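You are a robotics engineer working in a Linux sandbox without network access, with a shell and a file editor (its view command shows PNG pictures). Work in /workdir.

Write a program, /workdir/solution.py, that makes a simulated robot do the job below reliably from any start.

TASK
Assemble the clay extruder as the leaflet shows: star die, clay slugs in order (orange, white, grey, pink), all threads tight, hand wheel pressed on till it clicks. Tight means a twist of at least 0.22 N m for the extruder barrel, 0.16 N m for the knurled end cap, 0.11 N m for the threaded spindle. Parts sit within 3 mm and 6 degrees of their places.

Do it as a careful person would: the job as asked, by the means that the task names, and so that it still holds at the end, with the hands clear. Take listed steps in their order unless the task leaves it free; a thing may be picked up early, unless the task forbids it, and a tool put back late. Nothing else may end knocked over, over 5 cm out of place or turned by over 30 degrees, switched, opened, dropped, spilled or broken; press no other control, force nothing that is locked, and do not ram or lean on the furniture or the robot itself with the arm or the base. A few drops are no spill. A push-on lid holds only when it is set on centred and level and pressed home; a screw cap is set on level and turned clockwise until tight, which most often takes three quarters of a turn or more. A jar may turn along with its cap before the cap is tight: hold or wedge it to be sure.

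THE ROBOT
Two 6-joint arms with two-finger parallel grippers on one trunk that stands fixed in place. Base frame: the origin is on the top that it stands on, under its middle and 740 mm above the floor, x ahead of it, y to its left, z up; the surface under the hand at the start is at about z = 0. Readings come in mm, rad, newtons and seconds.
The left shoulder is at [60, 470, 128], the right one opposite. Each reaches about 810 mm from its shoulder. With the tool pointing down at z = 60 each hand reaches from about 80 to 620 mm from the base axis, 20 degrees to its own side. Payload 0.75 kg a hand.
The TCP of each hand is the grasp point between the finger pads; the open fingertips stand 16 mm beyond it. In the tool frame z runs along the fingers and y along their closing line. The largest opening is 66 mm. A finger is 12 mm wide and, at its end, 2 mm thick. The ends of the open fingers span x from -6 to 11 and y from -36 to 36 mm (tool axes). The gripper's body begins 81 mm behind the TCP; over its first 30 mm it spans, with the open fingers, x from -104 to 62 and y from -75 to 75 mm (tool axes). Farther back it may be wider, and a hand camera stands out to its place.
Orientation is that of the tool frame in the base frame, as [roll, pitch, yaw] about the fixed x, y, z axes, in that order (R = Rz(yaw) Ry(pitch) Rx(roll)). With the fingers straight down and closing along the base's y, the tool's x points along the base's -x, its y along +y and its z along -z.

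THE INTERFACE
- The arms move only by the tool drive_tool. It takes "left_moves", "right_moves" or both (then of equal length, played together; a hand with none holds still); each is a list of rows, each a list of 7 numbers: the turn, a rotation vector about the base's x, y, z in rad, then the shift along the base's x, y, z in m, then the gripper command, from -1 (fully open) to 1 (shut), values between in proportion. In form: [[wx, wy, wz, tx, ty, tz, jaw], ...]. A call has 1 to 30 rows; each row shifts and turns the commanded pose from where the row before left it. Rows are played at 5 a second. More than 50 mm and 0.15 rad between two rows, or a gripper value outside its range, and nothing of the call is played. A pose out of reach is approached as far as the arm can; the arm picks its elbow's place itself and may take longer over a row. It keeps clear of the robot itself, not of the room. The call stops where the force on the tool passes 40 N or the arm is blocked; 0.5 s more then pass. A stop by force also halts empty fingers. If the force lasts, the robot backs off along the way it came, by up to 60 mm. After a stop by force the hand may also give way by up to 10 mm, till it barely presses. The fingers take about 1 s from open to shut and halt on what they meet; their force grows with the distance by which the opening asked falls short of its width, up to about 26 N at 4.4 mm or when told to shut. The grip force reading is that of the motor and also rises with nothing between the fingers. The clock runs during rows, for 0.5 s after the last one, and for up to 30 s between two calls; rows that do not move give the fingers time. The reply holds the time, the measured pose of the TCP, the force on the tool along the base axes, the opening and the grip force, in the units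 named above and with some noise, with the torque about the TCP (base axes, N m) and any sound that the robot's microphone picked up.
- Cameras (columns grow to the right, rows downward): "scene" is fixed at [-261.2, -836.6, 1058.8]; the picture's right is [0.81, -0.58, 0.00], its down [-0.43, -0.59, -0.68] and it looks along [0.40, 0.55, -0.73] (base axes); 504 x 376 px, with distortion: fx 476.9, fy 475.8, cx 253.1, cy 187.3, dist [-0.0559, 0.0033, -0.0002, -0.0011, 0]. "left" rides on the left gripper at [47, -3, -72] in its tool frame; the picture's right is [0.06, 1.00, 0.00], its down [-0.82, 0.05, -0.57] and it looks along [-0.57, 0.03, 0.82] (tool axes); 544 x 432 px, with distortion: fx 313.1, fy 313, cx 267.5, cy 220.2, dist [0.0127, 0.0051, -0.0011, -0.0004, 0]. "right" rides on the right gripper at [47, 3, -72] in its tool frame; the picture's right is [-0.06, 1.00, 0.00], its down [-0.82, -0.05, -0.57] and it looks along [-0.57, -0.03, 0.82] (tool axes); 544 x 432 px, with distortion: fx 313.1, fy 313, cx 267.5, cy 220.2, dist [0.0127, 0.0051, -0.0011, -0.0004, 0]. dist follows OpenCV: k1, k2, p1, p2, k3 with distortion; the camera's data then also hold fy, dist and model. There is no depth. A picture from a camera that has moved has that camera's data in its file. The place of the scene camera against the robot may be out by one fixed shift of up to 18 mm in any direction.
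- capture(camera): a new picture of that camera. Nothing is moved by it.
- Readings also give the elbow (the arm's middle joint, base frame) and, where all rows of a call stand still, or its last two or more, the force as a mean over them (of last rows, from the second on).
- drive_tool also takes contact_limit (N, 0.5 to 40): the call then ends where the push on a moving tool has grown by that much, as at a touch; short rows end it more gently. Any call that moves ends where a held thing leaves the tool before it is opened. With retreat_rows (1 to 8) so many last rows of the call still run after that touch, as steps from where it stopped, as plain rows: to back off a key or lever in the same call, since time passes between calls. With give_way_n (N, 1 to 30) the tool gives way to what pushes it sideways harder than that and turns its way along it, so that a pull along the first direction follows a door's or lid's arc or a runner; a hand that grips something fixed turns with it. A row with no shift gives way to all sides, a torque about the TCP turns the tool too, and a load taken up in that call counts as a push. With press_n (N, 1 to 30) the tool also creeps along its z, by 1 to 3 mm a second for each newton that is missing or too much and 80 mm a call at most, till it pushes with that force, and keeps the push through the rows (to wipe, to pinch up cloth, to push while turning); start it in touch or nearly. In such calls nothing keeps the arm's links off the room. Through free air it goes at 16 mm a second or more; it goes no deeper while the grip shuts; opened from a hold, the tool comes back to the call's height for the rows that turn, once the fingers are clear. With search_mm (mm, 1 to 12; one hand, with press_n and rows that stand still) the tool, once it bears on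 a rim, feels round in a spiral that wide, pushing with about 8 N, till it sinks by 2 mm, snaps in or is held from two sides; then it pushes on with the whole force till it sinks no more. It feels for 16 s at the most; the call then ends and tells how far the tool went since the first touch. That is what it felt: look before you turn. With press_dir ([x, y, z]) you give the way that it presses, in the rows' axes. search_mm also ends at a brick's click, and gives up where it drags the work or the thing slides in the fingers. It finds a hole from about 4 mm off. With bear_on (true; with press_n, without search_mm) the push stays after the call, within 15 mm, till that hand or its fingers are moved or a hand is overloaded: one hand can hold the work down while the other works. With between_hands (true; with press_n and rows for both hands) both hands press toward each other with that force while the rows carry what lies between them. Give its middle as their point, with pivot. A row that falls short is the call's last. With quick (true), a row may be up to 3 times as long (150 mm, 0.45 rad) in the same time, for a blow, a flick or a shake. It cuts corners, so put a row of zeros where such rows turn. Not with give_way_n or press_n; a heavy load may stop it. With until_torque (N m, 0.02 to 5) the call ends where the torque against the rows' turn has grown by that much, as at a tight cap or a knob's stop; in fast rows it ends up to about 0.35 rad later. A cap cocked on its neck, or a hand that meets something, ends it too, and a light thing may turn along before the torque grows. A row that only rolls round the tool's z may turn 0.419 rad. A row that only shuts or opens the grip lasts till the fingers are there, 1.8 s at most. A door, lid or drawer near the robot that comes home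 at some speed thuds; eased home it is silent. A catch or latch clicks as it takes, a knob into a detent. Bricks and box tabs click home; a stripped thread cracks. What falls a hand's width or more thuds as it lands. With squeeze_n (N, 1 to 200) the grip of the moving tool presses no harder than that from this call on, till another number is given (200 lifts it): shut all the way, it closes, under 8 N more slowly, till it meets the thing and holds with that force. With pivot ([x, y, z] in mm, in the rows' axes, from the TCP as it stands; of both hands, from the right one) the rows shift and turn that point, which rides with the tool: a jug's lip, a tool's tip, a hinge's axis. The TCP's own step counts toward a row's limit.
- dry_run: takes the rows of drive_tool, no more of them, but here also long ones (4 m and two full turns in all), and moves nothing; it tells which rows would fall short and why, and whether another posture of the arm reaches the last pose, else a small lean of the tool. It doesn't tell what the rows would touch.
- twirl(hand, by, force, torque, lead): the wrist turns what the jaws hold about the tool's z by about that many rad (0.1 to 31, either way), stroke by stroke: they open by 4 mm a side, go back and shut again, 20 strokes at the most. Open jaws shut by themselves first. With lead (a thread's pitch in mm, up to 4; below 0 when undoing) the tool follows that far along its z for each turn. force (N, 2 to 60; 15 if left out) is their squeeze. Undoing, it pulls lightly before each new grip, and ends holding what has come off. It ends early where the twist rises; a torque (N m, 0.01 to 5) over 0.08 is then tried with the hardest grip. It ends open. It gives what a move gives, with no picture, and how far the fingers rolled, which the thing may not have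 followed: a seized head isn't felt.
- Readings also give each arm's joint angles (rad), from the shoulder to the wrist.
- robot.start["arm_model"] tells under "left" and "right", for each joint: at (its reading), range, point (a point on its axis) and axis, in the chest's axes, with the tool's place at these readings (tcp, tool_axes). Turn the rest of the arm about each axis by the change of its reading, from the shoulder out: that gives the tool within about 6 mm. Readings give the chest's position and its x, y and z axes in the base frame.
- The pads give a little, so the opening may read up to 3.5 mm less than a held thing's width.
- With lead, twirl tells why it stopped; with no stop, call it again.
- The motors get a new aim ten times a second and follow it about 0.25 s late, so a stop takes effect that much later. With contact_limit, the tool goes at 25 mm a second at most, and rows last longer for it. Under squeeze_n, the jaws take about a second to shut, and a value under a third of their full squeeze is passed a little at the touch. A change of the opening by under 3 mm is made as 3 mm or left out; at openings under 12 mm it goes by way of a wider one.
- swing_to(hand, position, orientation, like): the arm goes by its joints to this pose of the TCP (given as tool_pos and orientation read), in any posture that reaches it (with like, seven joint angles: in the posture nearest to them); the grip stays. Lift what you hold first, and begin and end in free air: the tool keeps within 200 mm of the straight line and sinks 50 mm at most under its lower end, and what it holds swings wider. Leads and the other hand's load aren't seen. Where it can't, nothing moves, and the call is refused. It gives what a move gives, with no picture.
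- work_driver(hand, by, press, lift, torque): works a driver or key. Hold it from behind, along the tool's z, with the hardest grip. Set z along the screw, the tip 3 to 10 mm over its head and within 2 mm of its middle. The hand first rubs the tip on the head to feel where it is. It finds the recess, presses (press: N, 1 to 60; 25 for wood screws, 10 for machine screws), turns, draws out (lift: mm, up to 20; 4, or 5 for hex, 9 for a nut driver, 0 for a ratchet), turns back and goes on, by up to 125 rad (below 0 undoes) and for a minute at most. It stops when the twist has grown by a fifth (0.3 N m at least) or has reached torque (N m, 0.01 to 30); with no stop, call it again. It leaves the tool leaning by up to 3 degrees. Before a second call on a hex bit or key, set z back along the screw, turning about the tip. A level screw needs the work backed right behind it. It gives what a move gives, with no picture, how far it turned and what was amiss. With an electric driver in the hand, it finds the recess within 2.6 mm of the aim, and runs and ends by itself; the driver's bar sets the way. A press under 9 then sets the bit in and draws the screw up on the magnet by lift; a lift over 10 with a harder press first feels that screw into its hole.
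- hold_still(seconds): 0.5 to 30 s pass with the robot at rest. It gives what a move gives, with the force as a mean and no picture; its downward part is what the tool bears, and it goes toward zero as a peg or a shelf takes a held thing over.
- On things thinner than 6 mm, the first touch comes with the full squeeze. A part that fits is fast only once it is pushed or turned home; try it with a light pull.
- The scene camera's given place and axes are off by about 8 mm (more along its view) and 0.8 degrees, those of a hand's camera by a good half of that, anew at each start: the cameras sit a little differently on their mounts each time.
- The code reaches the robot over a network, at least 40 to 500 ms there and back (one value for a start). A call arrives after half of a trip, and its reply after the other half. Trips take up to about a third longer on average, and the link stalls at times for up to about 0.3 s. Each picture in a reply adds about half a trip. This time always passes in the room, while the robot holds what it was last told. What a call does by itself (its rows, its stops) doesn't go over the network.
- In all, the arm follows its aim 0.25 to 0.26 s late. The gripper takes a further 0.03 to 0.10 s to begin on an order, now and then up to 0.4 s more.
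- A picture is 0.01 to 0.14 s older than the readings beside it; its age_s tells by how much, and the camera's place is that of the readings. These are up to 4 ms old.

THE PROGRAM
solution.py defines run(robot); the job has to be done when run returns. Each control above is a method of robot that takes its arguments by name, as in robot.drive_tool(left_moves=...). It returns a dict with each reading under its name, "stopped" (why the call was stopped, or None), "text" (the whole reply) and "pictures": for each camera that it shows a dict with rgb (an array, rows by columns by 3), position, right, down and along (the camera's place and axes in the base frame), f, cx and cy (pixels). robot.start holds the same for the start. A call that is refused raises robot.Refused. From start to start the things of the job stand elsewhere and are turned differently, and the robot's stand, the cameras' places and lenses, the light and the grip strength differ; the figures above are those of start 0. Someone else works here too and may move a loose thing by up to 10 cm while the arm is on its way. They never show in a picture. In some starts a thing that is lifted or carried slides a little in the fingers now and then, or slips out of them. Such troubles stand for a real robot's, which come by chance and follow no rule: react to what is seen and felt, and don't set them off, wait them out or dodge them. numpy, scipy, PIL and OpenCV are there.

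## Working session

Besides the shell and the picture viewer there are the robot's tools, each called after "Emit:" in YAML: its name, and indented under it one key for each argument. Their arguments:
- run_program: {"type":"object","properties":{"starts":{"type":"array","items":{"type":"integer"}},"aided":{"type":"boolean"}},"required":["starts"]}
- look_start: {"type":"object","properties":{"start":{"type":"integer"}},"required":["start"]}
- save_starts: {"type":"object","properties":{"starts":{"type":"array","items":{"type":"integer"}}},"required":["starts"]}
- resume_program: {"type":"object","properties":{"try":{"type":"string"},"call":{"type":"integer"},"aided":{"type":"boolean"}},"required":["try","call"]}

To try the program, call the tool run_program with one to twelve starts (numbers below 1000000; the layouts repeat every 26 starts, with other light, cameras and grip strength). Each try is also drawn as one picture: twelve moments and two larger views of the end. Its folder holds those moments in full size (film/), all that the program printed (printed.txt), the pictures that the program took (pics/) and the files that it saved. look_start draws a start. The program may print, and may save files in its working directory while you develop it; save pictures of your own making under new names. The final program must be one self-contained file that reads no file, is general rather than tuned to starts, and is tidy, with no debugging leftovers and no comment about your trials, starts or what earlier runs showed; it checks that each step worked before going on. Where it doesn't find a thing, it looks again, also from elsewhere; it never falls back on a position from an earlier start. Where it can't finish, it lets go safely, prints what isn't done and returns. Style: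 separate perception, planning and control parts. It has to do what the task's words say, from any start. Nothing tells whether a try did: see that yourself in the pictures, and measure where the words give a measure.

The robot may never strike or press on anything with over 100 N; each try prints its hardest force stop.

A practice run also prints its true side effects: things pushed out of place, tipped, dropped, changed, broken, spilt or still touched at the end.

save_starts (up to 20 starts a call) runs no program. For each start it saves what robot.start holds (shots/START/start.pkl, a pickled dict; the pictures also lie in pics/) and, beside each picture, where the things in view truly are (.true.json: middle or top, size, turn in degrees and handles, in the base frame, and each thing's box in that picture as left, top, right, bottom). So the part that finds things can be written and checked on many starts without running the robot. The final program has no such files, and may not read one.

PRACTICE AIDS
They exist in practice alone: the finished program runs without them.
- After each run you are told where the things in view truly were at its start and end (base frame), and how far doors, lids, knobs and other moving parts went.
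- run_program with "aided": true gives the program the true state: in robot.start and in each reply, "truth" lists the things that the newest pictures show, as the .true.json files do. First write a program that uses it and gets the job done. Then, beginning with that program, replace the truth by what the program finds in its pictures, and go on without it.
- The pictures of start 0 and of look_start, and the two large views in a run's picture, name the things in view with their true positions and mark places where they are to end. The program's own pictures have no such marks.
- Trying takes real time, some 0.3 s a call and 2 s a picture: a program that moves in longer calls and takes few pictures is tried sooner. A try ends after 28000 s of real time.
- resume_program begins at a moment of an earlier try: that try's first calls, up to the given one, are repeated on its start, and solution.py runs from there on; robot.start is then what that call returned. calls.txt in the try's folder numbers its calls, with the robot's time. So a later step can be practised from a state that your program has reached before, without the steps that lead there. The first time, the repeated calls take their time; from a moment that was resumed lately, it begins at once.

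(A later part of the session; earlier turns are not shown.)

```bash
cd /workdir/dev; cat src/40_views.py src/45_fit.py
```

```text
# ======================================================================================
# Perception: pictures and self-calibration
# ======================================================================================


def sample(image, uv):
    """Bilinear lookup at pixel places of any shape."""
    flat = np.asarray(uv, np.float32).reshape(-1, 2)
    rows = np.resize(flat, (-(-len(flat) // 1024), 1024, 2))
    values = cv2.remap(image, rows, None, cv2.INTER_LINEAR, borderMode=cv2.BORDER_REPLICATE)
    return values.reshape(-1, *image.shape[2:])[:len(flat)].reshape(*np.shape(uv)[:-1], *image.shape[2:])


def ground_grid(x_range, y_range, step, z):
    x, y = np.meshgrid(np.arange(*x_range, step), np.arange(*y_range, step), indexing="ij")
    return np.stack([x, y, np.full(x.shape, z)], -1).astype(np.float32)


class View:
    """A picture of a hand camera with the posture that it was taken from."""

    def __init__(self, picture, kin, read_joints, opening):
        self.rgb = np.ascontiguousarray(picture["rgb"])
        self.focal = np.array([picture["f"], picture.get("fy", picture["f"])])
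        self.middle = np.array([picture["cx"], picture["cy"]]) - 0.5
        self.dist = np.array(picture.get("dist", np.zeros(5)), float)
        self.kin, self.read_joints, self.opening = kin, read_joints, opening
        self.smooth = cv2.GaussianBlur(self.rgb.astype(np.float32), (0, 0), 0.8)
        self.slopes = [cv2.Scharr(self.smooth, -1, *way, scale=1 / 32) for way in ((1, 0), (0, 1))]
        self.tints = {}
        self.place()

    def place(self):
        """Takes over the arm's present calibration and masks the fingers."""
        self.tool = self.kin.tool(self.read_joints + self.kin.offsets)
        self.camera = self.tool @ self.kin.mount
        self.eye = self.camera[:3, 3]
        self.open_area = np.ones(self.rgb.shape[:2], np.uint8)
        front, tip_front, tip_back, back = FINGER_OUTLINE
        outline = np.array([front + 0.7 * (front - tip_front), tip_front, tip_back, back,
                            back + [0, 90, 0], front + [-12, 90, -30]]) + [0, self.opening / 2, 0]
        for side in (1, -1):
            corners = self.project(apply(self.tool, outline * [1, side, 1]), distorted=False)
            cv2.fillPoly(self.open_area, [np.round(corners).astype(np.int32)], 0)
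        self.open_area = cv2.erode(self.open_area, np.ones((7, 7)), borderValue=0)

    def project(self, points, camera=None, distorted=True):
        camera = self.camera if camera is None else camera
        local = (points - camera[:3, 3]) @ camera[:3, :3]
        xy = local[..., :2] / np.maximum(local[..., 2:], 1e-3)
        if distorted:
            xy = np.clip(xy, -3, 3)
            x, y = xy[..., 0], xy[..., 1]
            k1, k2, p1, p2, _ = self.dist
            r = x * x + y * y
            gain = 1 + r * (k1 + k2 * r)
            xy = np.stack([x * gain + 2 * p1 * x * y + p2 * (r + 2 * x * x),
                           y * gain + 2 * p2 * x * y + p1 * (r + 2 * y * y)], -1)
        return xy * self.focal + self.middle

    def directions(self, uv):
        """Unit rays through pixels, in the camera's own axes."""
        K = np.array([[self.focal[0], 0, self.middle[0]], [0, self.focal[1], self.middle[1]], [0, 0, 1]])
        xy = cv2.undistortPoints(np.asarray(uv, float).reshape(-1, 1, 2), K, self.dist).reshape(-1, 2)
        return unit(np.c_[xy, np.ones(len(xy))])

    def shows(self, uv):
        return sample(self.open_area, uv) > 0


def finger_edges(view, mount):
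    """Pixels along both fingers' outlines and the outward normals there."""
    points, ahead, signs = [], [], []
    for side in (1, -1):
        outline = (FINGER_OUTLINE + [0, view.opening / 2, 0]) * [1, side, 1]
        for a, b, steps in ((0, 1, np.linspace(0.1, 0.95, 24)), (1, 2, np.linspace(0.2, 0.8, 6)),
                            (2, 3, np.linspace(0.05, 0.7, 16))):
            points.append(outline[a] + steps[:, None] * (outline[b] - outline[a]))
            ahead.append(points[-1] + unit(outline[b] - outline[a]))
            signs += [side] * len(steps)
    uv = view.project(np.vstack(points), mount)
    along = unit(view.project(np.vstack(ahead), mount) - uv)
    return uv, np.c_[along[:, 1], -along[:, 0]] * np.array(signs)[:, None]


def peak_offset(before, at, after):
    """Where a parabola through three samples peaks, from the middle one."""
    return np.clip(0.5 * (before - after) / np.minimum(before - 2 * at + after, -1e-9), -1, 1)


def find_fingers(views):
    """Locates the fingers in one hand's pictures: a first mount and their outline's pixels."""
    view = views[0]
    image = np.median([v.smooth.mean(2) for v in views], axis=0).astype(np.float32)
    logs = np.log(image + 10)

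    def contrast(mount, gap):
        uv, normal = finger_edges(view, mount)
        return np.minimum(sample(logs, uv + gap * normal) - sample(logs, uv - gap * normal), 0.8).sum()

    mount = view.kin.mount
    for steps, gap in (((np.arange(-10, 11, 2), np.arange(-10, 11, 2), np.arange(-18, 19, 3)), 6),
                       ((np.arange(-2, 2.1, 0.7), np.arange(-2, 2.1, 0.7), np.arange(-4, 4.1, 1)), 2.5)):
        mount = max((mount @ pose(d) for d in itertools.product(*steps)), key=lambda m: contrast(m, gap))
    uv, normal = finger_edges(view, mount)
    reach = np.arange(-6, 6.1, 0.5)
    slope = np.gradient(sample(image, uv[:, None] + reach[:, None] * normal[:, None]), axis=1)
    slope = cv2.GaussianBlur(slope, (5, 1), 1.0)
    best, rows = 1 + slope[:, 1:-1].argmax(1), np.arange(len(uv))
    fine = peak_offset(slope[rows, best - 1], slope[rows, best], slope[rows, best + 1])
    edge = uv + (reach[best] + 0.5 * fine)[:, None] * normal
    inside = np.all((edge > 6) & (edge < np.array(image.shape[::-1]) - 7), axis=1)
    return mount, edge, inside & (slope[rows, best] > 1)


def track_grain(views, search):
    """Follows specks of the table from picture to picture: rows of view, track, u, v."""
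    step, half = 0.8, 14
    grid = ground_grid((60, 640), (-560, 520), step, BOARD[2])
    flats = []
    for view in views:
        uv = view.project(grid).astype(np.float32)
        r, g, b = cv2.split(cv2.GaussianBlur(view.smooth, (0, 0), 2))
        wood = cv2.morphologyEx(((r > 1.06 * g) & (g > 1.04 * b)).astype(np.uint8), cv2.MORPH_CLOSE, np.ones((9, 9)))
        usable = cv2.remap(wood * view.open_area, uv, None, cv2.INTER_NEAREST)
        usable[np.linalg.norm(grid - view.eye, axis=-1) > 500] = 0
        flat = cv2.remap(np.log(view.rgb.mean(2, dtype=np.float32) + 10), uv, None, cv2.INTER_CUBIC)
        flats.append((cv2.GaussianBlur(flat, (0, 0), 1.0) - cv2.GaussianBlur(flat, (0, 0), 5),
                      cv2.erode(usable, np.ones((25, 25)), borderValue=0)))
    rows, count, span = [], 0, half + int(search / step)
    for i, (flat, usable) in enumerate(flats):
        specks = cv2.goodFeaturesToTrack(flat, 70, 0.03, 18, mask=usable, blockSize=7)
        for col, row in [] if specks is None else specks.reshape(-1, 2).astype(int):
            patch = flat[row - half:row + half + 1, col - half:col + half + 1]
            if patch.shape != (2 * half + 1,) * 2:
                continue
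            seen = [(i, grid[row, col])]
            for j, (other, other_usable) in enumerate(flats):
                if j == i or not other_usable[row, col]:
                    continue
                top, left = max(0, row - span), max(0, col - span)
                match = cv2.matchTemplate(other[top:row + span + 1, left:col + span + 1], patch, cv2.TM_CCOEFF_NORMED)
                r, c = np.unravel_index(match.argmax(), match.shape)
                rivals = match.copy()
                rivals[max(0, r - 4):r + 5, max(0, c - 4):c + 5] = 0
                if (match[r, c] > max(0.72, rivals.max() + 0.1) and 0 < r < len(match) - 1
                        and 0 < c < match.shape[1] - 1 and other_usable[top + r + half, left + c + half]):
                    fine = [peak_offset(*match[r - 1:r + 2, c]), peak_offset(*match[r, c - 1:c + 2]), 0]
                    seen.append((j, grid[top + r + half, left + c + half] + step * np.array(fine)))
            if len(seen) > 1:
                rows += [(j, count, *views[j].project(place)) for j, place in seen]
                count += 1
    return np.array(rows).reshape(-1, 4)


def table_level(heights):
    """The table's height among specks that lie on it or on the board."""
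    levels = np.arange(-7, 7.1, 0.5)[:, None]
    misses = np.minimum(np.abs(heights - levels), np.abs(heights - levels - BOARD[2]))
    return levels[np.minimum(misses, 2.5).sum(1).argmin(), 0]


def calibrate(views):
    """Fits both arms' joint offsets and camera mounts to the fingers and the table's grain.

    Returns the tracked specks of the table in the base frame.
    """
    arms = list({id(v.kin): v.kin for v in views}.values())
    arm_of = [arms.index(v.kin) for v in views]
    fingers = []
    for kin in arms:
        own = [v for v in views if v.kin is kin]
        kin.mount, edge, good = find_fingers(own)
        fingers.append((own[0], kin.mount, edge, good))
    spread = np.tile(np.r_[np.array([1.0, 0.5, 0.5, 3, 3, 3]) * DEG, 5, 5, 5, np.full(3, 0.4 * DEG)], len(arms))

    def unpack(x):
        x = (x * spread).reshape(-1, 12)
        return x[:, :6], [f[1] @ pose(d[6:9], rot_vec(d[9:])) for f, d in zip(fingers, x)]

    def intersect(x, levels, trust):
        offsets, mounts = unpack(x)
        cameras = np.array([v.kin.tool(v.read_joints + offsets[a]) @ mounts[a] for v, a in zip(views, arm_of)])
        rays, eyes = np.einsum("nij,nj->ni", cameras[seen_in, :3, :3], local), cameras[seen_in, :3, 3]
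        across = np.eye(3) - rays[:, :, None] * rays[:, None, :]
        A, b = np.add.reduceat(across, first), np.add.reduceat(np.einsum("nij,nj->ni", across, eyes), first)
        A[:, 2, 2] += trust ** 2
        b[:, 2] += trust ** 2 * levels
        points = np.linalg.solve(A, b[..., None])[..., 0]
        return points, np.einsum("nij,nj->ni", across, points[track] - eyes)

    def errors(x, levels, trust):
        points, misses = intersect(x, levels, trust)
        outlines = []
        for (view, _, edge, good), mount in zip(fingers, unpack(x)[1]):
            uv, normal = finger_edges(view, mount)
            outlines.append(((uv - edge) * normal).sum(1)[good])
        return np.concatenate([misses.ravel(), trust * (points[:, 2] - levels), *outlines, 0.5 * x])

    x = np.zeros(len(spread))
    for search, scales in ((45, (8, 2, 0.6)), (12, (0.4,))):
        for view in views:
            view.place()
        rows = track_grain(views, search)
        if len(rows) < 150:
            raise Trouble("the table shows too little grain to calibrate the cameras")
        seen_in, track = rows[:, 0].astype(int), rows[:, 1].astype(int)
        first = np.flatnonzero(np.diff(track, prepend=-1))
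        local = np.vstack([views[j].directions(uv) for j, uv in zip(seen_in, rows[:, 2:])])
        levels, trust = np.full(len(first), BOARD[2] * 0.7), np.full(len(first), 0.05)
        for scale in scales:
            x = least_squares(errors, x, loss="cauchy", f_scale=scale, max_nfev=12, args=(levels, trust)).x
        for _ in range(2):
            points, misses = intersect(x, levels, np.full(len(first), 0.02))
            heights = points[:, 2] - table_level(points[:, 2])
            levels = np.where(heights > BOARD[2] / 2, BOARD[2], 0.0)
            sure = (np.abs(heights - levels) < 2.5) & (np.maximum.reduceat(np.abs(misses).max(1), first) < 1)
            trust = np.where(sure, 0.5, 0.02)
            x = least_squares(errors, x, loss="soft_l1", f_scale=0.3, max_nfev=8, args=(levels, trust)).x
        for kin, offsets, mount in zip(arms, *unpack(x)):
            kin.offsets, kin.mount = offsets, mount
    for view in views:
        view.place()
    if sure.mean() < 0.5:
        raise Trouble("the pictures of the table do not agree with each other")
    return points[sure]



# ======================================================================================
# Perception: fitting a shape to edges
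# ======================================================================================


def visible_outline(shape, T, view, others=()):
    """Pieces of a shape's edges that a view shows: places, pixels, normals and weights.

    others are (shape, pose) pairs that may stand in the way.
    """
    eye = apply(inverse(T), view.eye)
    middles, extents = [], []
    for solid in shape:
        middle, extent = solid.outline(eye)
        for other in shape:
            if other is not solid:
                clear = ~other.hides(middle, eye)
                middle, extent = middle[clear], extent[clear]
        middles.append(middle)
        extents.append(extent)
    points, extents = apply(T, np.vstack(middles)), np.vstack(extents) @ T[:3, :3].T
    uv = view.project(points)
    clear = view.shows(uv) & ((points - view.eye) @ view.camera[:3, 2] > 20)
    for other, place in others:
        back = inverse(place)
        for solid in other:
            clear[clear] = ~solid.hides(apply(back, points[clear]), apply(back, view.eye))
    points, uv = points[clear], uv[clear]
    along = view.project(points + extents[clear] / 2) - view.project(points - extents[clear] / 2)
    return points, uv, unit(along[:, ::-1] * [1, -1]), np.minimum(np.linalg.norm(along, axis=1) / 3, 1.5)


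def edges_across(view, uv, normal, reach):
    """The four clearest edges on each line through a pixel: their offsets and strengths (0 to 1)."""
    steps = np.arange(-int(reach) - 1, int(reach) + 2.0)
    pixels = uv[:, None] + steps[:, None] * normal[:, None]
    du, dv = (sample(slope, pixels) for slope in view.slopes)
    nu, nv = normal.T[:, :, None, None]
    across, along = np.linalg.norm(du * nu + dv * nv, axis=-1), np.linalg.norm(dv * nu - du * nv, axis=-1)
    power = np.maximum(across ** 2 - 3 * along ** 2, 0)
    strength = power / (power + (0.035 * (sample(view.smooth, pixels).mean(-1) + 30)) ** 2) * view.shows(pixels)
    before, at, after = across[:, :-2], across[:, 1:-1], across[:, 2:]
    strength = strength[:, 1:-1] * (at > before) * (at >= after) * (0.5 + 0.5 * at / (at.max(1, keepdims=True) + 1e-6))
    best = np.argsort(-strength, axis=1)[:, :4]
    return [np.take_along_axis(a, best, 1) for a in (steps[1:-1] + peak_offset(before, at, after), strength)]


def edge_evidence(shape, T, views, others, reach, pivot):
    """For each visible piece of edge: pixels moved per change of pose, nearby edges and a weight."""
    found = []
    for view in views:
        points, uv, normal, weight = visible_outline(shape, T, view, others)
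        if len(points) > 5:
            slopes = np.stack([((view.project(points + 0.1 * axis) - uv) * normal).sum(1) * 10 for axis in np.eye(3)], 1)
            pixels = min(4 + reach * np.linalg.norm(slopes, axis=1).max(), 40)
            found.append((np.c_[slopes, np.cross(points - pivot, slopes)], *edges_across(view, uv, normal, pixels), weight))
    return [np.concatenate(column) for column in zip(*found)]


def fit_shape(shape, T, views, spread, others=(), about=None):
    """Moves a shape from a guessed pose onto the edges in some views.

    spread tells how far off the guess may be: three shifts (mm) and three turns (degrees),
    along the axes of the pose about. Returns the pose and the share of its outline that lies on edges.
    """
    about = pose(T[:3, 3]) if about is None else about
    scale = np.kron(np.eye(2), about[:3, :3]) * (np.array(spread, float) * [1, 1, 1, DEG, DEG, DEG])
    guess, x = T, np.zeros(6)
    for reach, widths in ((1.5 * max(spread[:3]), (2.0, 1.4)), (0.5, (1.4, 1.0, 0.8)), (0.0, (0.8, 0.7, 0.7))):
        evidence = edge_evidence(shape, T, views, others, reach, about[:3, 3] + scale[:3] @ x)
        if not evidence:
            return T, 0.0
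        J, offsets, strengths, weights = evidence
        J, step = J @ scale, np.zeros(6)

        def support(moves, width):
            misses = offsets - moves[..., None]
            return misses, strengths * np.exp(-0.5 * (misses / width) ** 2)

        if reach > 0.5:
            pixels = np.sqrt(weights @ J ** 2 / weights.sum())
            counts = np.minimum(np.ceil(1.5 * pixels / 1.8) * (pixels > 1), 12)
            while np.prod(2 * counts + 1) > 3000:
                counts[counts.argmax()] -= 1
            grid = np.array(list(itertools.product(*(np.linspace(-1.5, 1.5, 2 * int(n) + 1) * (n > 0) for n in counts))))
            some = slice(None, None, len(J) // 250 + 1)
            near = strengths[some] * np.exp(-0.125 * (offsets[some] - (grid @ J[some].T)[..., None]) ** 2)
            step = grid[(near.max(-1) @ weights[some] * np.exp(-0.02 * (grid ** 2).sum(1))).argmax()]
        for width in widths * 2:
            misses, votes = support(J @ step, width)
            rows, best = np.arange(len(J)), votes.argmax(1)
            trust = 0.3 * weights * votes[rows, best]
            step = step + np.linalg.solve(J.T @ (trust[:, None] * J) + np.eye(6), J.T @ (trust * misses[rows, best]) - x - step)
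        x = x + step
        change = scale @ x
        T = pose(about[:3, 3] + change[:3], rot_vec(change[3:])) @ shifted(guess, -about[:3, 3])
    return T, float(support(J @ step, 1.0)[1].max(1) @ weights / (weights.sum() + 5))
```

```bash
cd /workdir/dev; cat src/50_find.py
```

```text
# ======================================================================================
# Perception: finding the things
# ======================================================================================

TINTS = {"leaflet": "pale", "stand": "green", "block": "pine", "holder": "blue", "cap": "blue", "star die": "gold",
         "square die": "dark", "piston": "dark", "wheel": "dark", "barrel": "steel", "spindle": "steel",
         "orange slug": "orange", "white slug": "pale", "grey slug": "pale", "pink slug": "pink"}
MAP_STEP = 2.5
MAP_RANGE = (30, 700), (-560, 520)


def ramp(x, low, high):
    return np.clip((x - low) / (high - low), 0, 1)


def against_wood(view):
    """Redness, blueness and lightness of each pixel, as logarithms against the wood about it."""
    r, g, b = cv2.split(np.log(view.smooth + 6))
    red, blue = r - g, b - g
    warm = (red > 0.08) & (blue < -0.15) & (view.open_area > 0)
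    if warm.any():
        red, blue = red - np.median(red[warm]), blue - np.median(blue[warm])
    wood = (np.hypot(red, blue) < 0.06) * view.open_area.astype(np.float32) + 1e-4
    total, count = (cv2.GaussianBlur(cv2.resize(a, None, fx=1 / 8, fy=1 / 8, interpolation=cv2.INTER_AREA), (0, 0), 6)
                    for a in (g * wood, wood))
    return red, blue, g - cv2.resize(total / count, g.shape[::-1])


def tint_maps(view):
    """How much each pixel has of each tint, from 0 to 1."""
    if not view.tints:
        red, blue, light = against_wood(view)
        cool, green = blue - red, ramp(-red - blue, 0.08, 0.18) * ramp(-red, 0.26, 0.36)
        plain = ramp(cool, 0.25, 0.42) * ramp(cool, 0.85, 0.7) * (1 - green) * ramp(red, -0.04, -0.13)
        view.tints = {
            "blue": ramp(cool, 0.7, 0.95) * (1 - green),
            "green": green,
            "pink": ramp(red + blue, 0.17, 0.28) * ramp(blue, 0.2, 0.3) * ramp(cool, 0.7, 0.6),
            "orange": ramp(red + 0.4 * blue, 0.05, 0.14) * ramp(blue, 0.25, 0.17),
            "gold": np.maximum(ramp(blue, -0.1, -0.25), 0.7 * ramp(light, 0.2, 0.35) * ramp(red, -0.08, -0.15) * ramp(red + blue, 0.12, 0.02)),
            "dark": plain * ramp(light, 0.03, -0.12),
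            "pale": plain * ramp(light, -0.08, 0.06),
            "steel": ramp(cool, 0.1, 0.35) * ramp(cool, 0.85, 0.7) * (1 - green),
            "pine": ramp(light, 0.15, 0.35) * ramp(np.abs(blue), 0.2, 0.1),
            "odd": np.maximum(ramp(np.hypot(red, blue), 0.12, 0.25) * ramp(light, 0.1, -0.05), ramp(np.hypot(red, blue), 0.3, 0.4)),
            "light": light}
    return view.tints


def silhouette(name, T, view):
    mask = np.zeros(view.open_area.shape, np.uint8)
    for solid in SHAPES[name]:
        corners = apply(T, solid.corners)
        if ((corners - view.eye) @ view.camera[:3, 2]).min() < 15:
            corners = np.vstack([corners, apply(T, solid.edges[:, :3])])
            corners = corners[(corners - view.eye) @ view.camera[:3, 2] > 15]
        if len(corners) > 2:
            cv2.fillConvexPoly(mask, cv2.convexHull(np.round(view.project(corners, distorted=False)).astype(np.int32)), 1)
    return mask


def tint_of(name, T, views, tint):
    """The mean of a tint within a thing's outline and in a band about it."""
    sums = np.zeros((2, 2))
    for view in views:
        mask = silhouette(name, T, view)
        for row, area in zip(sums, (cv2.erode(mask, np.ones((3, 3))), cv2.dilate(mask, np.ones((15, 15))) - mask)):
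            values = tint_maps(view)[tint][(area & view.open_area) > 0]
            row += values.sum(), len(values)
    return sums[:, 0] / np.maximum(sums[:, 1], 1)


def tint_from_above(views, masks, tint, z):
    """A map of the table with a tint's mean over all views at one height, and the views' weight."""
    grid = ground_grid(*MAP_RANGE, MAP_STEP, z)
    total, weights = np.zeros((2, *grid.shape[:2]), np.float32)
    for view, mask in zip(views, masks):
        uv = view.project(grid).astype(np.float32)
        weight = cv2.remap(mask, uv, None, cv2.INTER_NEAREST) * ramp(np.linalg.norm(grid - view.eye, axis=-1), 600, 250)
        total += weight * cv2.remap(tint_maps(view)[tint].astype(np.float32), uv, None, cv2.INTER_LINEAR)
        weights += weight
    return grid, total / (weights + 0.05), weights


def resting_ways(name):
    """The orientations in which a thing may rest, and how high its middle then is."""
    reach = max(solid.high[0] for solid in SHAPES[name])
    turns = {"stand": 180, "block": 90}.get(name, 1)
    ways = [(rot_z(yaw * DEG), height_of(name) / 2) for yaw in range(0, turns, 12)]
    if name == "spindle":
        ways = [(rot_z(yaw * DEG) @ rot_y(84 * DEG), 11) for yaw in range(0, 360, 10)]
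    elif name in (*SLUGS, "barrel", "piston"):
        ways += [(rot_z(yaw * DEG) @ rot_y(90 * DEG), reach) for yaw in range(0, 180, 12 if name == "barrel" else 30)]
    return ways


def footprint(name, R):
    """A filter that answers to a thing's outline from above, with nothing like it about."""
    outlines = [(solid.corners - [0, 0, height_of(name) / 2]) @ R[:2].T / MAP_STEP for solid in SHAPES[name]]
    half = int(max(np.abs(o).max() for o in outlines)) + 7
    mask = np.zeros((2 * half + 1,) * 2, np.uint8)
    for outline in outlines:
        cv2.fillConvexPoly(mask, cv2.convexHull(np.round(outline[:, ::-1] + half).astype(np.int32)), 1)
    band = cv2.dilate(mask, np.ones((11, 11))) - cv2.dilate(mask, np.ones((3, 3)))
    return (mask / mask.sum() - band / band.sum()).astype(np.float32)


def guesses(scene, name, grid, votes):
    """Rough poses where the map of a thing's tint shows something like it."""
    ways = resting_ways(name)
    answers = np.array([cv2.filter2D(votes, -1, footprint(name, R)) for R, _ in ways])
    best = answers.max(0)
    peaks = np.argwhere((best == cv2.dilate(best, np.ones((13, 13)))) & (best > max(0.12, 0.45 * best.max())))
    for row, col in sorted(peaks, key=lambda p: -best[tuple(p)])[:5]:
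        point = grid[row, col].astype(float)
        order = np.argsort(-answers[:, row, col])
        tried = {0, *order[:2]} if len(ways) > 7 else range(len(ways))
        for R, height in (ways[i] for i in tried):
            yield pose([*point[:2], scene.level(point) + height], R) @ pose([0, 0, -height_of(name) / 2])


def best_views(views, point, count=4):
    def merit(view):
        uv = view.project(point + ring(15, 0, 6))
        return view.shows(uv).mean() / np.linalg.norm(point - view.eye)
    return sorted((v for v in views if merit(v) > 0), key=merit, reverse=True)[:count]


def refine(scene, name, T, views, slack):
    """Fits a thing that rests within slack mm of a guess: its pose and how well it fits (0 to 1)."""
    middle = apply(T, [0, 0, height_of(name) / 2])
    views = best_views(views, middle)
    others = [(SHAPES[n], P) for n, P in scene.poses.items()
              if n not in (name, "board") and np.linalg.norm(P[:2, 3] - middle[:2]) < 130]
    reach = max(solid.high[0] for solid in SHAPES[name])
    rough = slack > 4
    if tilt_of(T) > 60 * DEG:
        about = pose(middle, rot_z(math.atan2(T[1, 2], T[0, 2])))
        tries = [(T, (slack, slack, 4 if rough else 0.5, 0, 5 if rough else 1.5, (20 if reach < 15 else 8) if rough else 4))]
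    else:
        spin = (8 if rough else 3) * (name in ("stand", "block"))
        about, tries = pose(middle), [(T, (slack, slack, 0.5, 0, 0, spin))]
        if name in PARTS and abs(scene.inside_board(middle)) < reach + 3 and name not in scene.assembled:
            about = pose(middle, turn_onto(np.array([1.0, 0, 0]), scene.off_board(middle)))
            upright = pose([0, 0, -height_of(name) / 2])
            tries = [(shifted(pose(middle * [1, 1, 0]), [0, 0, z]), (slack, slack, 0.5, 0, 0, 0)) for z in (0, BOARD[2])]
            slope = pose([*middle[:2], 4.5 + height_of(name) / 2], about[:3, :3] @ rot_y(25 * DEG)) @ upright
            tries.append((slope if rough or tilt_of(T) < 8 * DEG else T, (slack, slack, 1.5, 1.5, 9, 0)))
    T, support = max((fit_shape(SHAPES[name], guess, views, spread, others, about) for guess, spread in tries), key=lambda f: f[1])
    inside, outside = tint_of(name, T, views, TINTS[name])
    return T, support * float(ramp(inside - 0.7 * outside, 0.0, 0.45))


def find_board(specks, views):
    """The board's pose, roughly from the heights of the table's specks, then from its edges."""
    high = specks[:, 2] > BOARD[2] / 2
    centres = ground_grid((250, 450), (-150, 150), 4.0, 0.0).reshape(-1, 3).astype(float)
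    wrong = (np.all(np.abs(specks[:, :2] - centres[:, None, :2]) < BOARD[:2] / 2, axis=2) != high).sum(1)
    return fit_shape(SHAPES["board"], pose(centres[wrong <= wrong.min() + 2].mean(0)), views, (10, 16, 0, 0, 0, 2))[0]


def find_leaflet(views):
    """The leaflet's pose, from the wide pale face behind the board; None if it isn't seen."""
    grid, votes, _ = tint_from_above(views, [view.open_area for view in views], "pale", 3.0)
    width, depth = int(420 / MAP_STEP), int(25 / MAP_STEP)
    step = np.full((2 * depth + 1, width + 2 * depth + 1), -1.0, np.float32)
    step[depth:, depth:-depth] = 1
    answer = cv2.filter2D(votes, -1, step / (width * depth))
    row, col = np.unravel_index(answer.argmax(), answer.shape)
    if answer[row, col] < 0.2:
        return None
    return fit_shape(SHAPES["leaflet"], pose([*grid[row, col, :2], 0]), views, (6, 10, 0, 0, 0, 3))[0]


def find_things(scene, views, names):
    """Looks for these things in the views and enters those that it finds in the scene."""
    for name in names:
        scene.poses.pop(name, None)
    masks = [view.open_area * np.prod([1 - silhouette(n, T, view) for n, T in scene.poses.items() if n != "board"], 0, np.uint8)
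             for view in views]
    maps, fits_found = {}, []
    for name in names:
        key = TINTS[name], {"block": 50, "holder": 36, "star die": 14, "square die": 16, "spindle": 17}.get(name, 23)
        if key not in maps:
            maps[key] = tint_from_above(views, masks, *key)[:2]
        fits_found += [(name, *refine(scene, name, T, views, 6)) for T in guesses(scene, name, *maps[key])]
    for name, T, quality in sorted(fits_found, key=lambda f: -f[2] * (1 + 0.1 * (tilt_of(f[1]) < 60 * DEG))):
        middle = apply(T, [0, 0, height_of(name) / 2])
        if quality > 0.25 and name not in scene.poses and scene.gaps(np.r_[middle, 0][None])[0] > 4:
            scene.poses[name] = T
            scene.quality[name] = quality
    pale = [name for name in ("white slug", "grey slug") if name in names and name in scene.poses]
    places = [scene.poses.pop(name) for name in pale]
    lights = [tint_of("white slug", T, best_views(views, T[:3, 3]), "light")[0] for T in places]
    if len(pale) == 1 and "white slug" in names:
        pale = ["white slug" if lights[0] > 0.28 else "grey slug"]
    scene.poses.update(zip(pale, (places[i] for i in np.argsort(lights)[::-1])))
    scene.lights=lights


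def find_clutter(scene, views):
    """Points on whatever else stands on the table."""
    masks = [view.open_area * np.prod([1 - silhouette(n, T, view) for n, T in scene.poses.items() if n != "board"], 0, np.uint8)
             for view in views]
    grid, votes, weights = tint_from_above(views, masks, "odd", 30.0)
    solid = cv2.morphologyEx(((votes > 0.75) & (weights > 0.5)).astype(np.uint8), cv2.MORPH_OPEN, np.ones((7, 7)))
    points = grid[::4, ::4][solid[::4, ::4] > 0].astype(float)
    points = np.array([p for p in points if scene.gaps(np.r_[p, 0][None])[0] > 15]).reshape(-1, 3)
    return np.vstack([points + [0, 0, rise] for rise in (-15, 10, 35)])


def turn_to_corners(T, views):
    """The holder's pose with its x axis on a corner of the hexagon, whose tips shine beside the tube."""
    shine = np.zeros(60)
    for view in views:
        points = apply(T, ring(22.6, 16, 360))
        uv = view.project(points)
        facing = (unit(view.eye - points) * unit(points - apply(T, [0, 0, 16]))).sum(1) > 0.05
        white = sample(view.smooth, uv).min(1)
        peaks = (white - np.maximum(np.roll(white, 12), np.roll(white, -12))) * facing * view.shows(uv)
        shine += np.maximum(peaks, 0).reshape(6, 60).sum(0)
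    shine = sum(np.roll(shine, k) * (5 - abs(k)) for k in range(-4, 5))
    L('  shine', shine.max(), np.median(shine), shine.argmax())  #DEV
    return T @ pose(R=rot_z(shine.argmax() * DEG))
```

```bash
cd /workdir/dev; cat src/60_plan.py
```

```text
# ======================================================================================
# Planning: room to move
# ======================================================================================

HOVER = 55.0  # the hand looks at a thing from so far back along its approach
POST = [cylinder(53, 0, 72), cylinder(36, 72, 132), Solid(np.vstack([ring(25, 120), ring(25, 580) - [170, 0, 0]]))]
ARM_FOOT = [cylinder(105, 0, 25), cylinder(70, 25, 170)]


def hand_spheres(opening):
    """Spheres (x, y, z, radius) that cover the fingers, gripper and camera, in the tool frame."""
    spheres = []
    for back in (0, 7, 15, 25, 37, 50, 65, 80):
        for x, y in itertools.product((-1.5 - 0.37 * back, PAD_X, 9 + 0.19 * back), (0.1 * back, 2 + 0.46 * back)):
            spheres += [(x, side * (opening / 2 + y), FINGERTIP - back, 0) for side in (1, -1)]
    spheres += itertools.product(np.linspace(-97, 55, 9), np.linspace(-68, 68, 8), (-88, -108), [11])
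    spheres += [(50, -12, -80, 24), (50, 12, -80, 24), (0, 0, -140, 55), (0, 0, -190, 45)]
    return np.array(spheres, float)


def load_spheres(name, held):
    """Spheres along a held part, in the tool frame."""
    corners = np.vstack([solid.corners[::6] for solid in SHAPES[name]])
    low, high = corners[corners[:, 2].argmin()], corners[corners[:, 2].argmax()]
    axis = np.linspace([0, 0, low[2] + low[0]], [0, 0, high[2] - low[0]], 6) if high[2] > 50 else np.zeros((0, 3))
    return np.vstack([np.c_[apply(held, corners), np.zeros(len(corners))], np.c_[apply(held, axis), np.full(len(axis), low[0])]])


class Scene:
    """Where the things are believed to be, and what else stands on the table."""

    def __init__(self):
        self.poses = {}
        self.clutter = np.zeros((0, 3))  # points on things that are no part of the job
        self.assembled = []
        self.quality = {}

    def middle(self, name):
        return apply(self.poses[name], [0, 0, height_of(name) / 2])

    def inside_board(self, point):
        """How far a point lies inside the board's outline."""
        return float((BOARD[:2] / 2 - np.abs(apply(inverse(self.poses["board"]), point)[:2])).min())

    def off_board(self, point):
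        """The level direction that leads over the board's nearest edge."""
        local = apply(inverse(self.poses["board"]), point)[:2]
        axis = (BOARD[:2] / 2 - np.abs(local)).argmin()
        return self.poses["board"][:3, axis] * np.sign(local[axis])

    def level(self, point):
        return BOARD[2] if self.inside_board(point) > 0 else 0.0

    def bodies(self, ignore=()):
        things = [(SHAPES[name], T) for name, T in self.poses.items() if name not in ignore]
        return things + [(POST, pose())] + [(ARM_FOOT, pose([60, y, 0])) for y in (-470, 470)]

    def gaps(self, spheres, ignore=()):
        """The least distance of some spheres from the things, and from the table or board."""
        centres, radii = spheres[:, :3], spheres[:, 3]
        to_things = 50.0
        for shape, T in self.bodies((*ignore, "board")):
            local = apply(inverse(T), centres)
            for solid in shape:
                near = np.maximum(solid.low - local, local - solid.high).max(1) - radii < to_things
                if near.any():
                    to_things = min(to_things, (solid.distance(local[near]) - radii[near]).min())
        low = centres[:, 2] - radii < 100
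        if len(self.clutter) and low.any():
            to_things = min(to_things, (cdist(centres[low], self.clutter).min(1) - radii[low]).min())
        to_board = SHAPES["board"][0].distance(apply(inverse(self.poses["board"]), centres))
        return to_things, (np.minimum(to_board, centres[:, 2]) - radii).min()

    def room(self, kin, q, spheres, ignore=()):
        """Gaps of an arm in some posture, with spheres that ride on its tool."""
        elbow, wrist, tool = kin.chain(q)
        forearm = np.c_[np.linspace(wrist, elbow, 8), np.full(8, 38.0)]
        return self.gaps(np.vstack([np.c_[apply(tool, spheres[:, :3]), spheres[:, 3]], forearm]), ignore)


def backed_off(T, distance):
    return shifted(T, -distance * T[:3, 2])


def raised(q, angle):
    """A posture with the arm swung up about the shoulder and the hand kept as it points."""
    return q + angle * np.array([0, -1, 0, 0, np.cos(q[3]), 0])


def plan_route(scene, kin, start, goal, spheres, ignore=()):
    """Postures that lead from start to goal through free air."""
    def margin(q):
        return min(scene.room(kin, q, spheres, ignore))

    needed = min(12.0, margin(start) - 1, margin(goal) - 1)

    def free(path):
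        for a, b in zip([start, *path], path):
            steps = np.linspace(a, b, 2 + int(np.abs(b - a) @ [500, 500, 400, 150, 200, 60] / 22))[1:]
            if any(kin.ease(q) < -0.12 or margin(q) < needed for q in steps):
                return False
        return True

    def hub(q, radius, height):
        return kin.joints(kin.around_shoulder(q[0], radius, height))

    lifts = sorted(itertools.product((0, 0.1, 0.22, 0.36), repeat=2), key=sum)
    paths = [[raised(start, a), raised(goal, b), goal] for a, b in lifts]
    for (radius, height), (a, b) in itertools.product(((260, 280), (200, 330), (300, 370)), lifts[::3]):
        paths.append([raised(start, a), hub(start, radius, height), hub(goal, radius, height), raised(goal, b), goal])
    for path in paths:
        if free(path):
            return path
    raise Trouble("no free way was found for the hand")


# ======================================================================================
# Planning: grasps and places
# ======================================================================================


@dataclass
class Grasp:
    arm: "Arm"
    tool: np.ndarray  # in the base frame
    held: np.ndarray  # the part in the tool frame
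    slant: float  # between the fingers and the part's axis; 0 is from above
    opening: float
    cost: float


def turned_over(T, name):
    return T @ pose([0, 0, PARTS[name].height], rot_y(np.pi))


def holds(name):
    """Ways to hold a part: its pose in the tool frame, the slant and how poor the hold is."""
    part = PARTS[name]
    yield pose([PAD_X / 2, 0, FINGERTIP + part.tips], rot_y(np.pi)), 0.0, 0.0
    for slant in np.array([12, 22, 32, 45, 55, 65, 78, 90]) * DEG:
        for way, (rank, height), depth in itertools.product((1, -1), enumerate(part.side_holds), (5, 10, 13)):
            held = pose([PAD_X, 0, depth], rot_y(np.pi + way * slant)) @ pose([0, 0, -height])
            yield held, slant, 0.3 * rank + 0.1 * (depth - 5)


def strain(kin, q):
    """How awkward a posture is."""
    return 0.25 * abs(q[5]) + 0.4 * abs(q[3]) + 3 * max(0.0, 0.25 - kin.ease(q))


def fits(scene, kin, tool, spheres, ignore, back):
    """The least gap while the hand comes in along a line, or None where that cannot be done."""
    least = 50.0
    for share in (0, 0.35, 1):
        q = kin.joints(shifted(tool, share * back))
        if kin.ease(q) <= 0:
            return None
        to_things, to_table = scene.room(kin, q, spheres, ignore)
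        if to_things < 3 or to_table < 1.5:
            return None
        least = min(least, to_things)
    return least


def find_grasps(scene, arms, name, wanted=lambda slant: True):
    """All ways in which these arms can take a part where it lies, the best first."""
    part, found = PARTS[name], []
    ends = [scene.poses[name]]
    if part.either_way_up and tilt_of(ends[0]) > 50 * DEG:
        ends.append(turned_over(ends[0], name))
    hands = [(o, hand_spheres(o)) for o in sorted({min(part.width + spare, FULL_OPENING) for spare in (24, 12)}, reverse=True)]
    for (held, slant, poor), T, spin in itertools.product(holds(name), ends, np.arange(0, 360, 12) * DEG):
        tool = T @ pose(R=rot_z(spin)) @ inverse(held)
        lean = angle_between(tool[:3, 2], -UP)
        if lean > 58 * DEG or not wanted(slant):
            continue
        for arm, (opening, spheres) in itertools.product(arms, hands):
            gap = fits(scene, arm.kin, tool, spheres, [name], -HOVER * tool[:3, 2])
            if gap is not None:
                cost = poor + lean + 3 * abs(tool[2, 1]) + strain(arm.kin, arm.kin.joints(tool))
                cost += 0.15 * max(0.0, 12 - gap) + 0.05 * (part.width + 24 - opening)
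                found.append(Grasp(arm, tool, held, slant, opening, cost))
    return sorted(found, key=lambda grasp: grasp.cost)


def plan_release(scene, arm, name, held, place, spins=np.arange(0, 360, 15) * DEG, ignore=(), rise=30.0):
    """The best tool pose that brings a held part to a place, spun about the upright; None if there is none."""
    spheres = hand_spheres(min(PARTS[name].width + 16, FULL_OPENING))
    tools = [pose(place[:3, 3], rot_z(spin) @ place[:3, :3]) @ inverse(held) for spin in spins]
    tools = [(tool, arm.kin.joints(tool)) for tool in tools]
    tools = sorted((t for t in tools if arm.kin.ease(t[1]) > 0), key=lambda t: strain(arm.kin, t[1]))
    for tool, _ in tools:
        if all(fits(scene, arm.kin, tool, spheres, [name, *ignore], back) for back in (rise * UP, -35 * tool[:3, 2])):
            return tool
    return None


def free_spots(scene, name, radius, keep_clear=()):
    """Level places on the board or table with room for a part: point and gap to the nearest thing."""
    for x, y in itertools.product(np.arange(110, 460, 20.0), np.arange(-420, 160, 20.0)):
        point = np.array([x, y, scene.level([x, y, 0])])
        if abs(scene.inside_board(point)) > radius + 14:
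            gap = scene.gaps(np.array([[x, y, point[2] + 8, radius]]), [name])[0]
            gap = min([gap, *(np.linalg.norm(point[:2] - c) - r - radius for c, r in keep_clear)])
            if gap > 16:
                yield point, gap


def upright(T, point):
    """A pose at a point that is T set upright by the shortest turn."""
    return pose(point, turn_onto(T[:3, 2], UP) @ T[:3, :3])


def is_ready(scene, arm, name):
    """Grasps with which this arm can take a part straight to the extruder."""
    if tilt_of(scene.poses[name]) > 6 * DEG:
        return []
    return find_grasps(scene, [arm], name, lambda slant: slant == 0)


def plan_place(scene, arm, name, held, fitter, keep_clear=(), stand_up=True):
    """A tool pose that sets a held part down within easy reach of the fitting arm; None if there is none."""
    part = PARTS[name]
    radius = part.width / 2 if stand_up else max(part.width, part.height) / 2
    lying = pose([0, 0, part.width / 2], rot_y(np.pi / 2)) @ pose([0, 0, -part.height / 2])

    def cost(spot):
        point, gap = spot
        far = [a.kin.bearing(point)[1] for a in (arm, fitter)]
        return sum(max(0.0, r - 470) + max(0.0, 300 - r) + 0.05 * r for r in far) + 2 * max(0.0, 45 - gap) + max(0.0, 190 - point[0])

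    for point, _ in sorted(free_spots(scene, name, radius, keep_clear), key=cost)[:25]:
        place = pose(point) if stand_up else pose(point) @ lying
        tool = plan_release(scene, arm, name, held, place)
        if tool is not None and plan_release(scene, fitter, name, next(holds(name))[0], pose(point), rise=HOVER) is not None:
            return tool
    return None


def outlooks(scene, kin, point, distance=290.0):
    """Up to three tool poses from which a hand's camera sees a point and what lies about it."""
    sight = kin.mount[:3, 3] + distance * unit(np.array([-0.4, 0, 1]))
    spheres = hand_spheres(FULL_OPENING)
    for turn in (0, 50, -50):
        for lean in (-15, 0, 15, 30):
            R = pointing_down(kin.bearing(point)[0] + turn * DEG, lean * DEG)
            T = pose(point - R @ sight, R)
            if kin.reaches(T) and min(scene.room(kin, kin.joints(T), spheres)) > 15:
                yield T
                break
```

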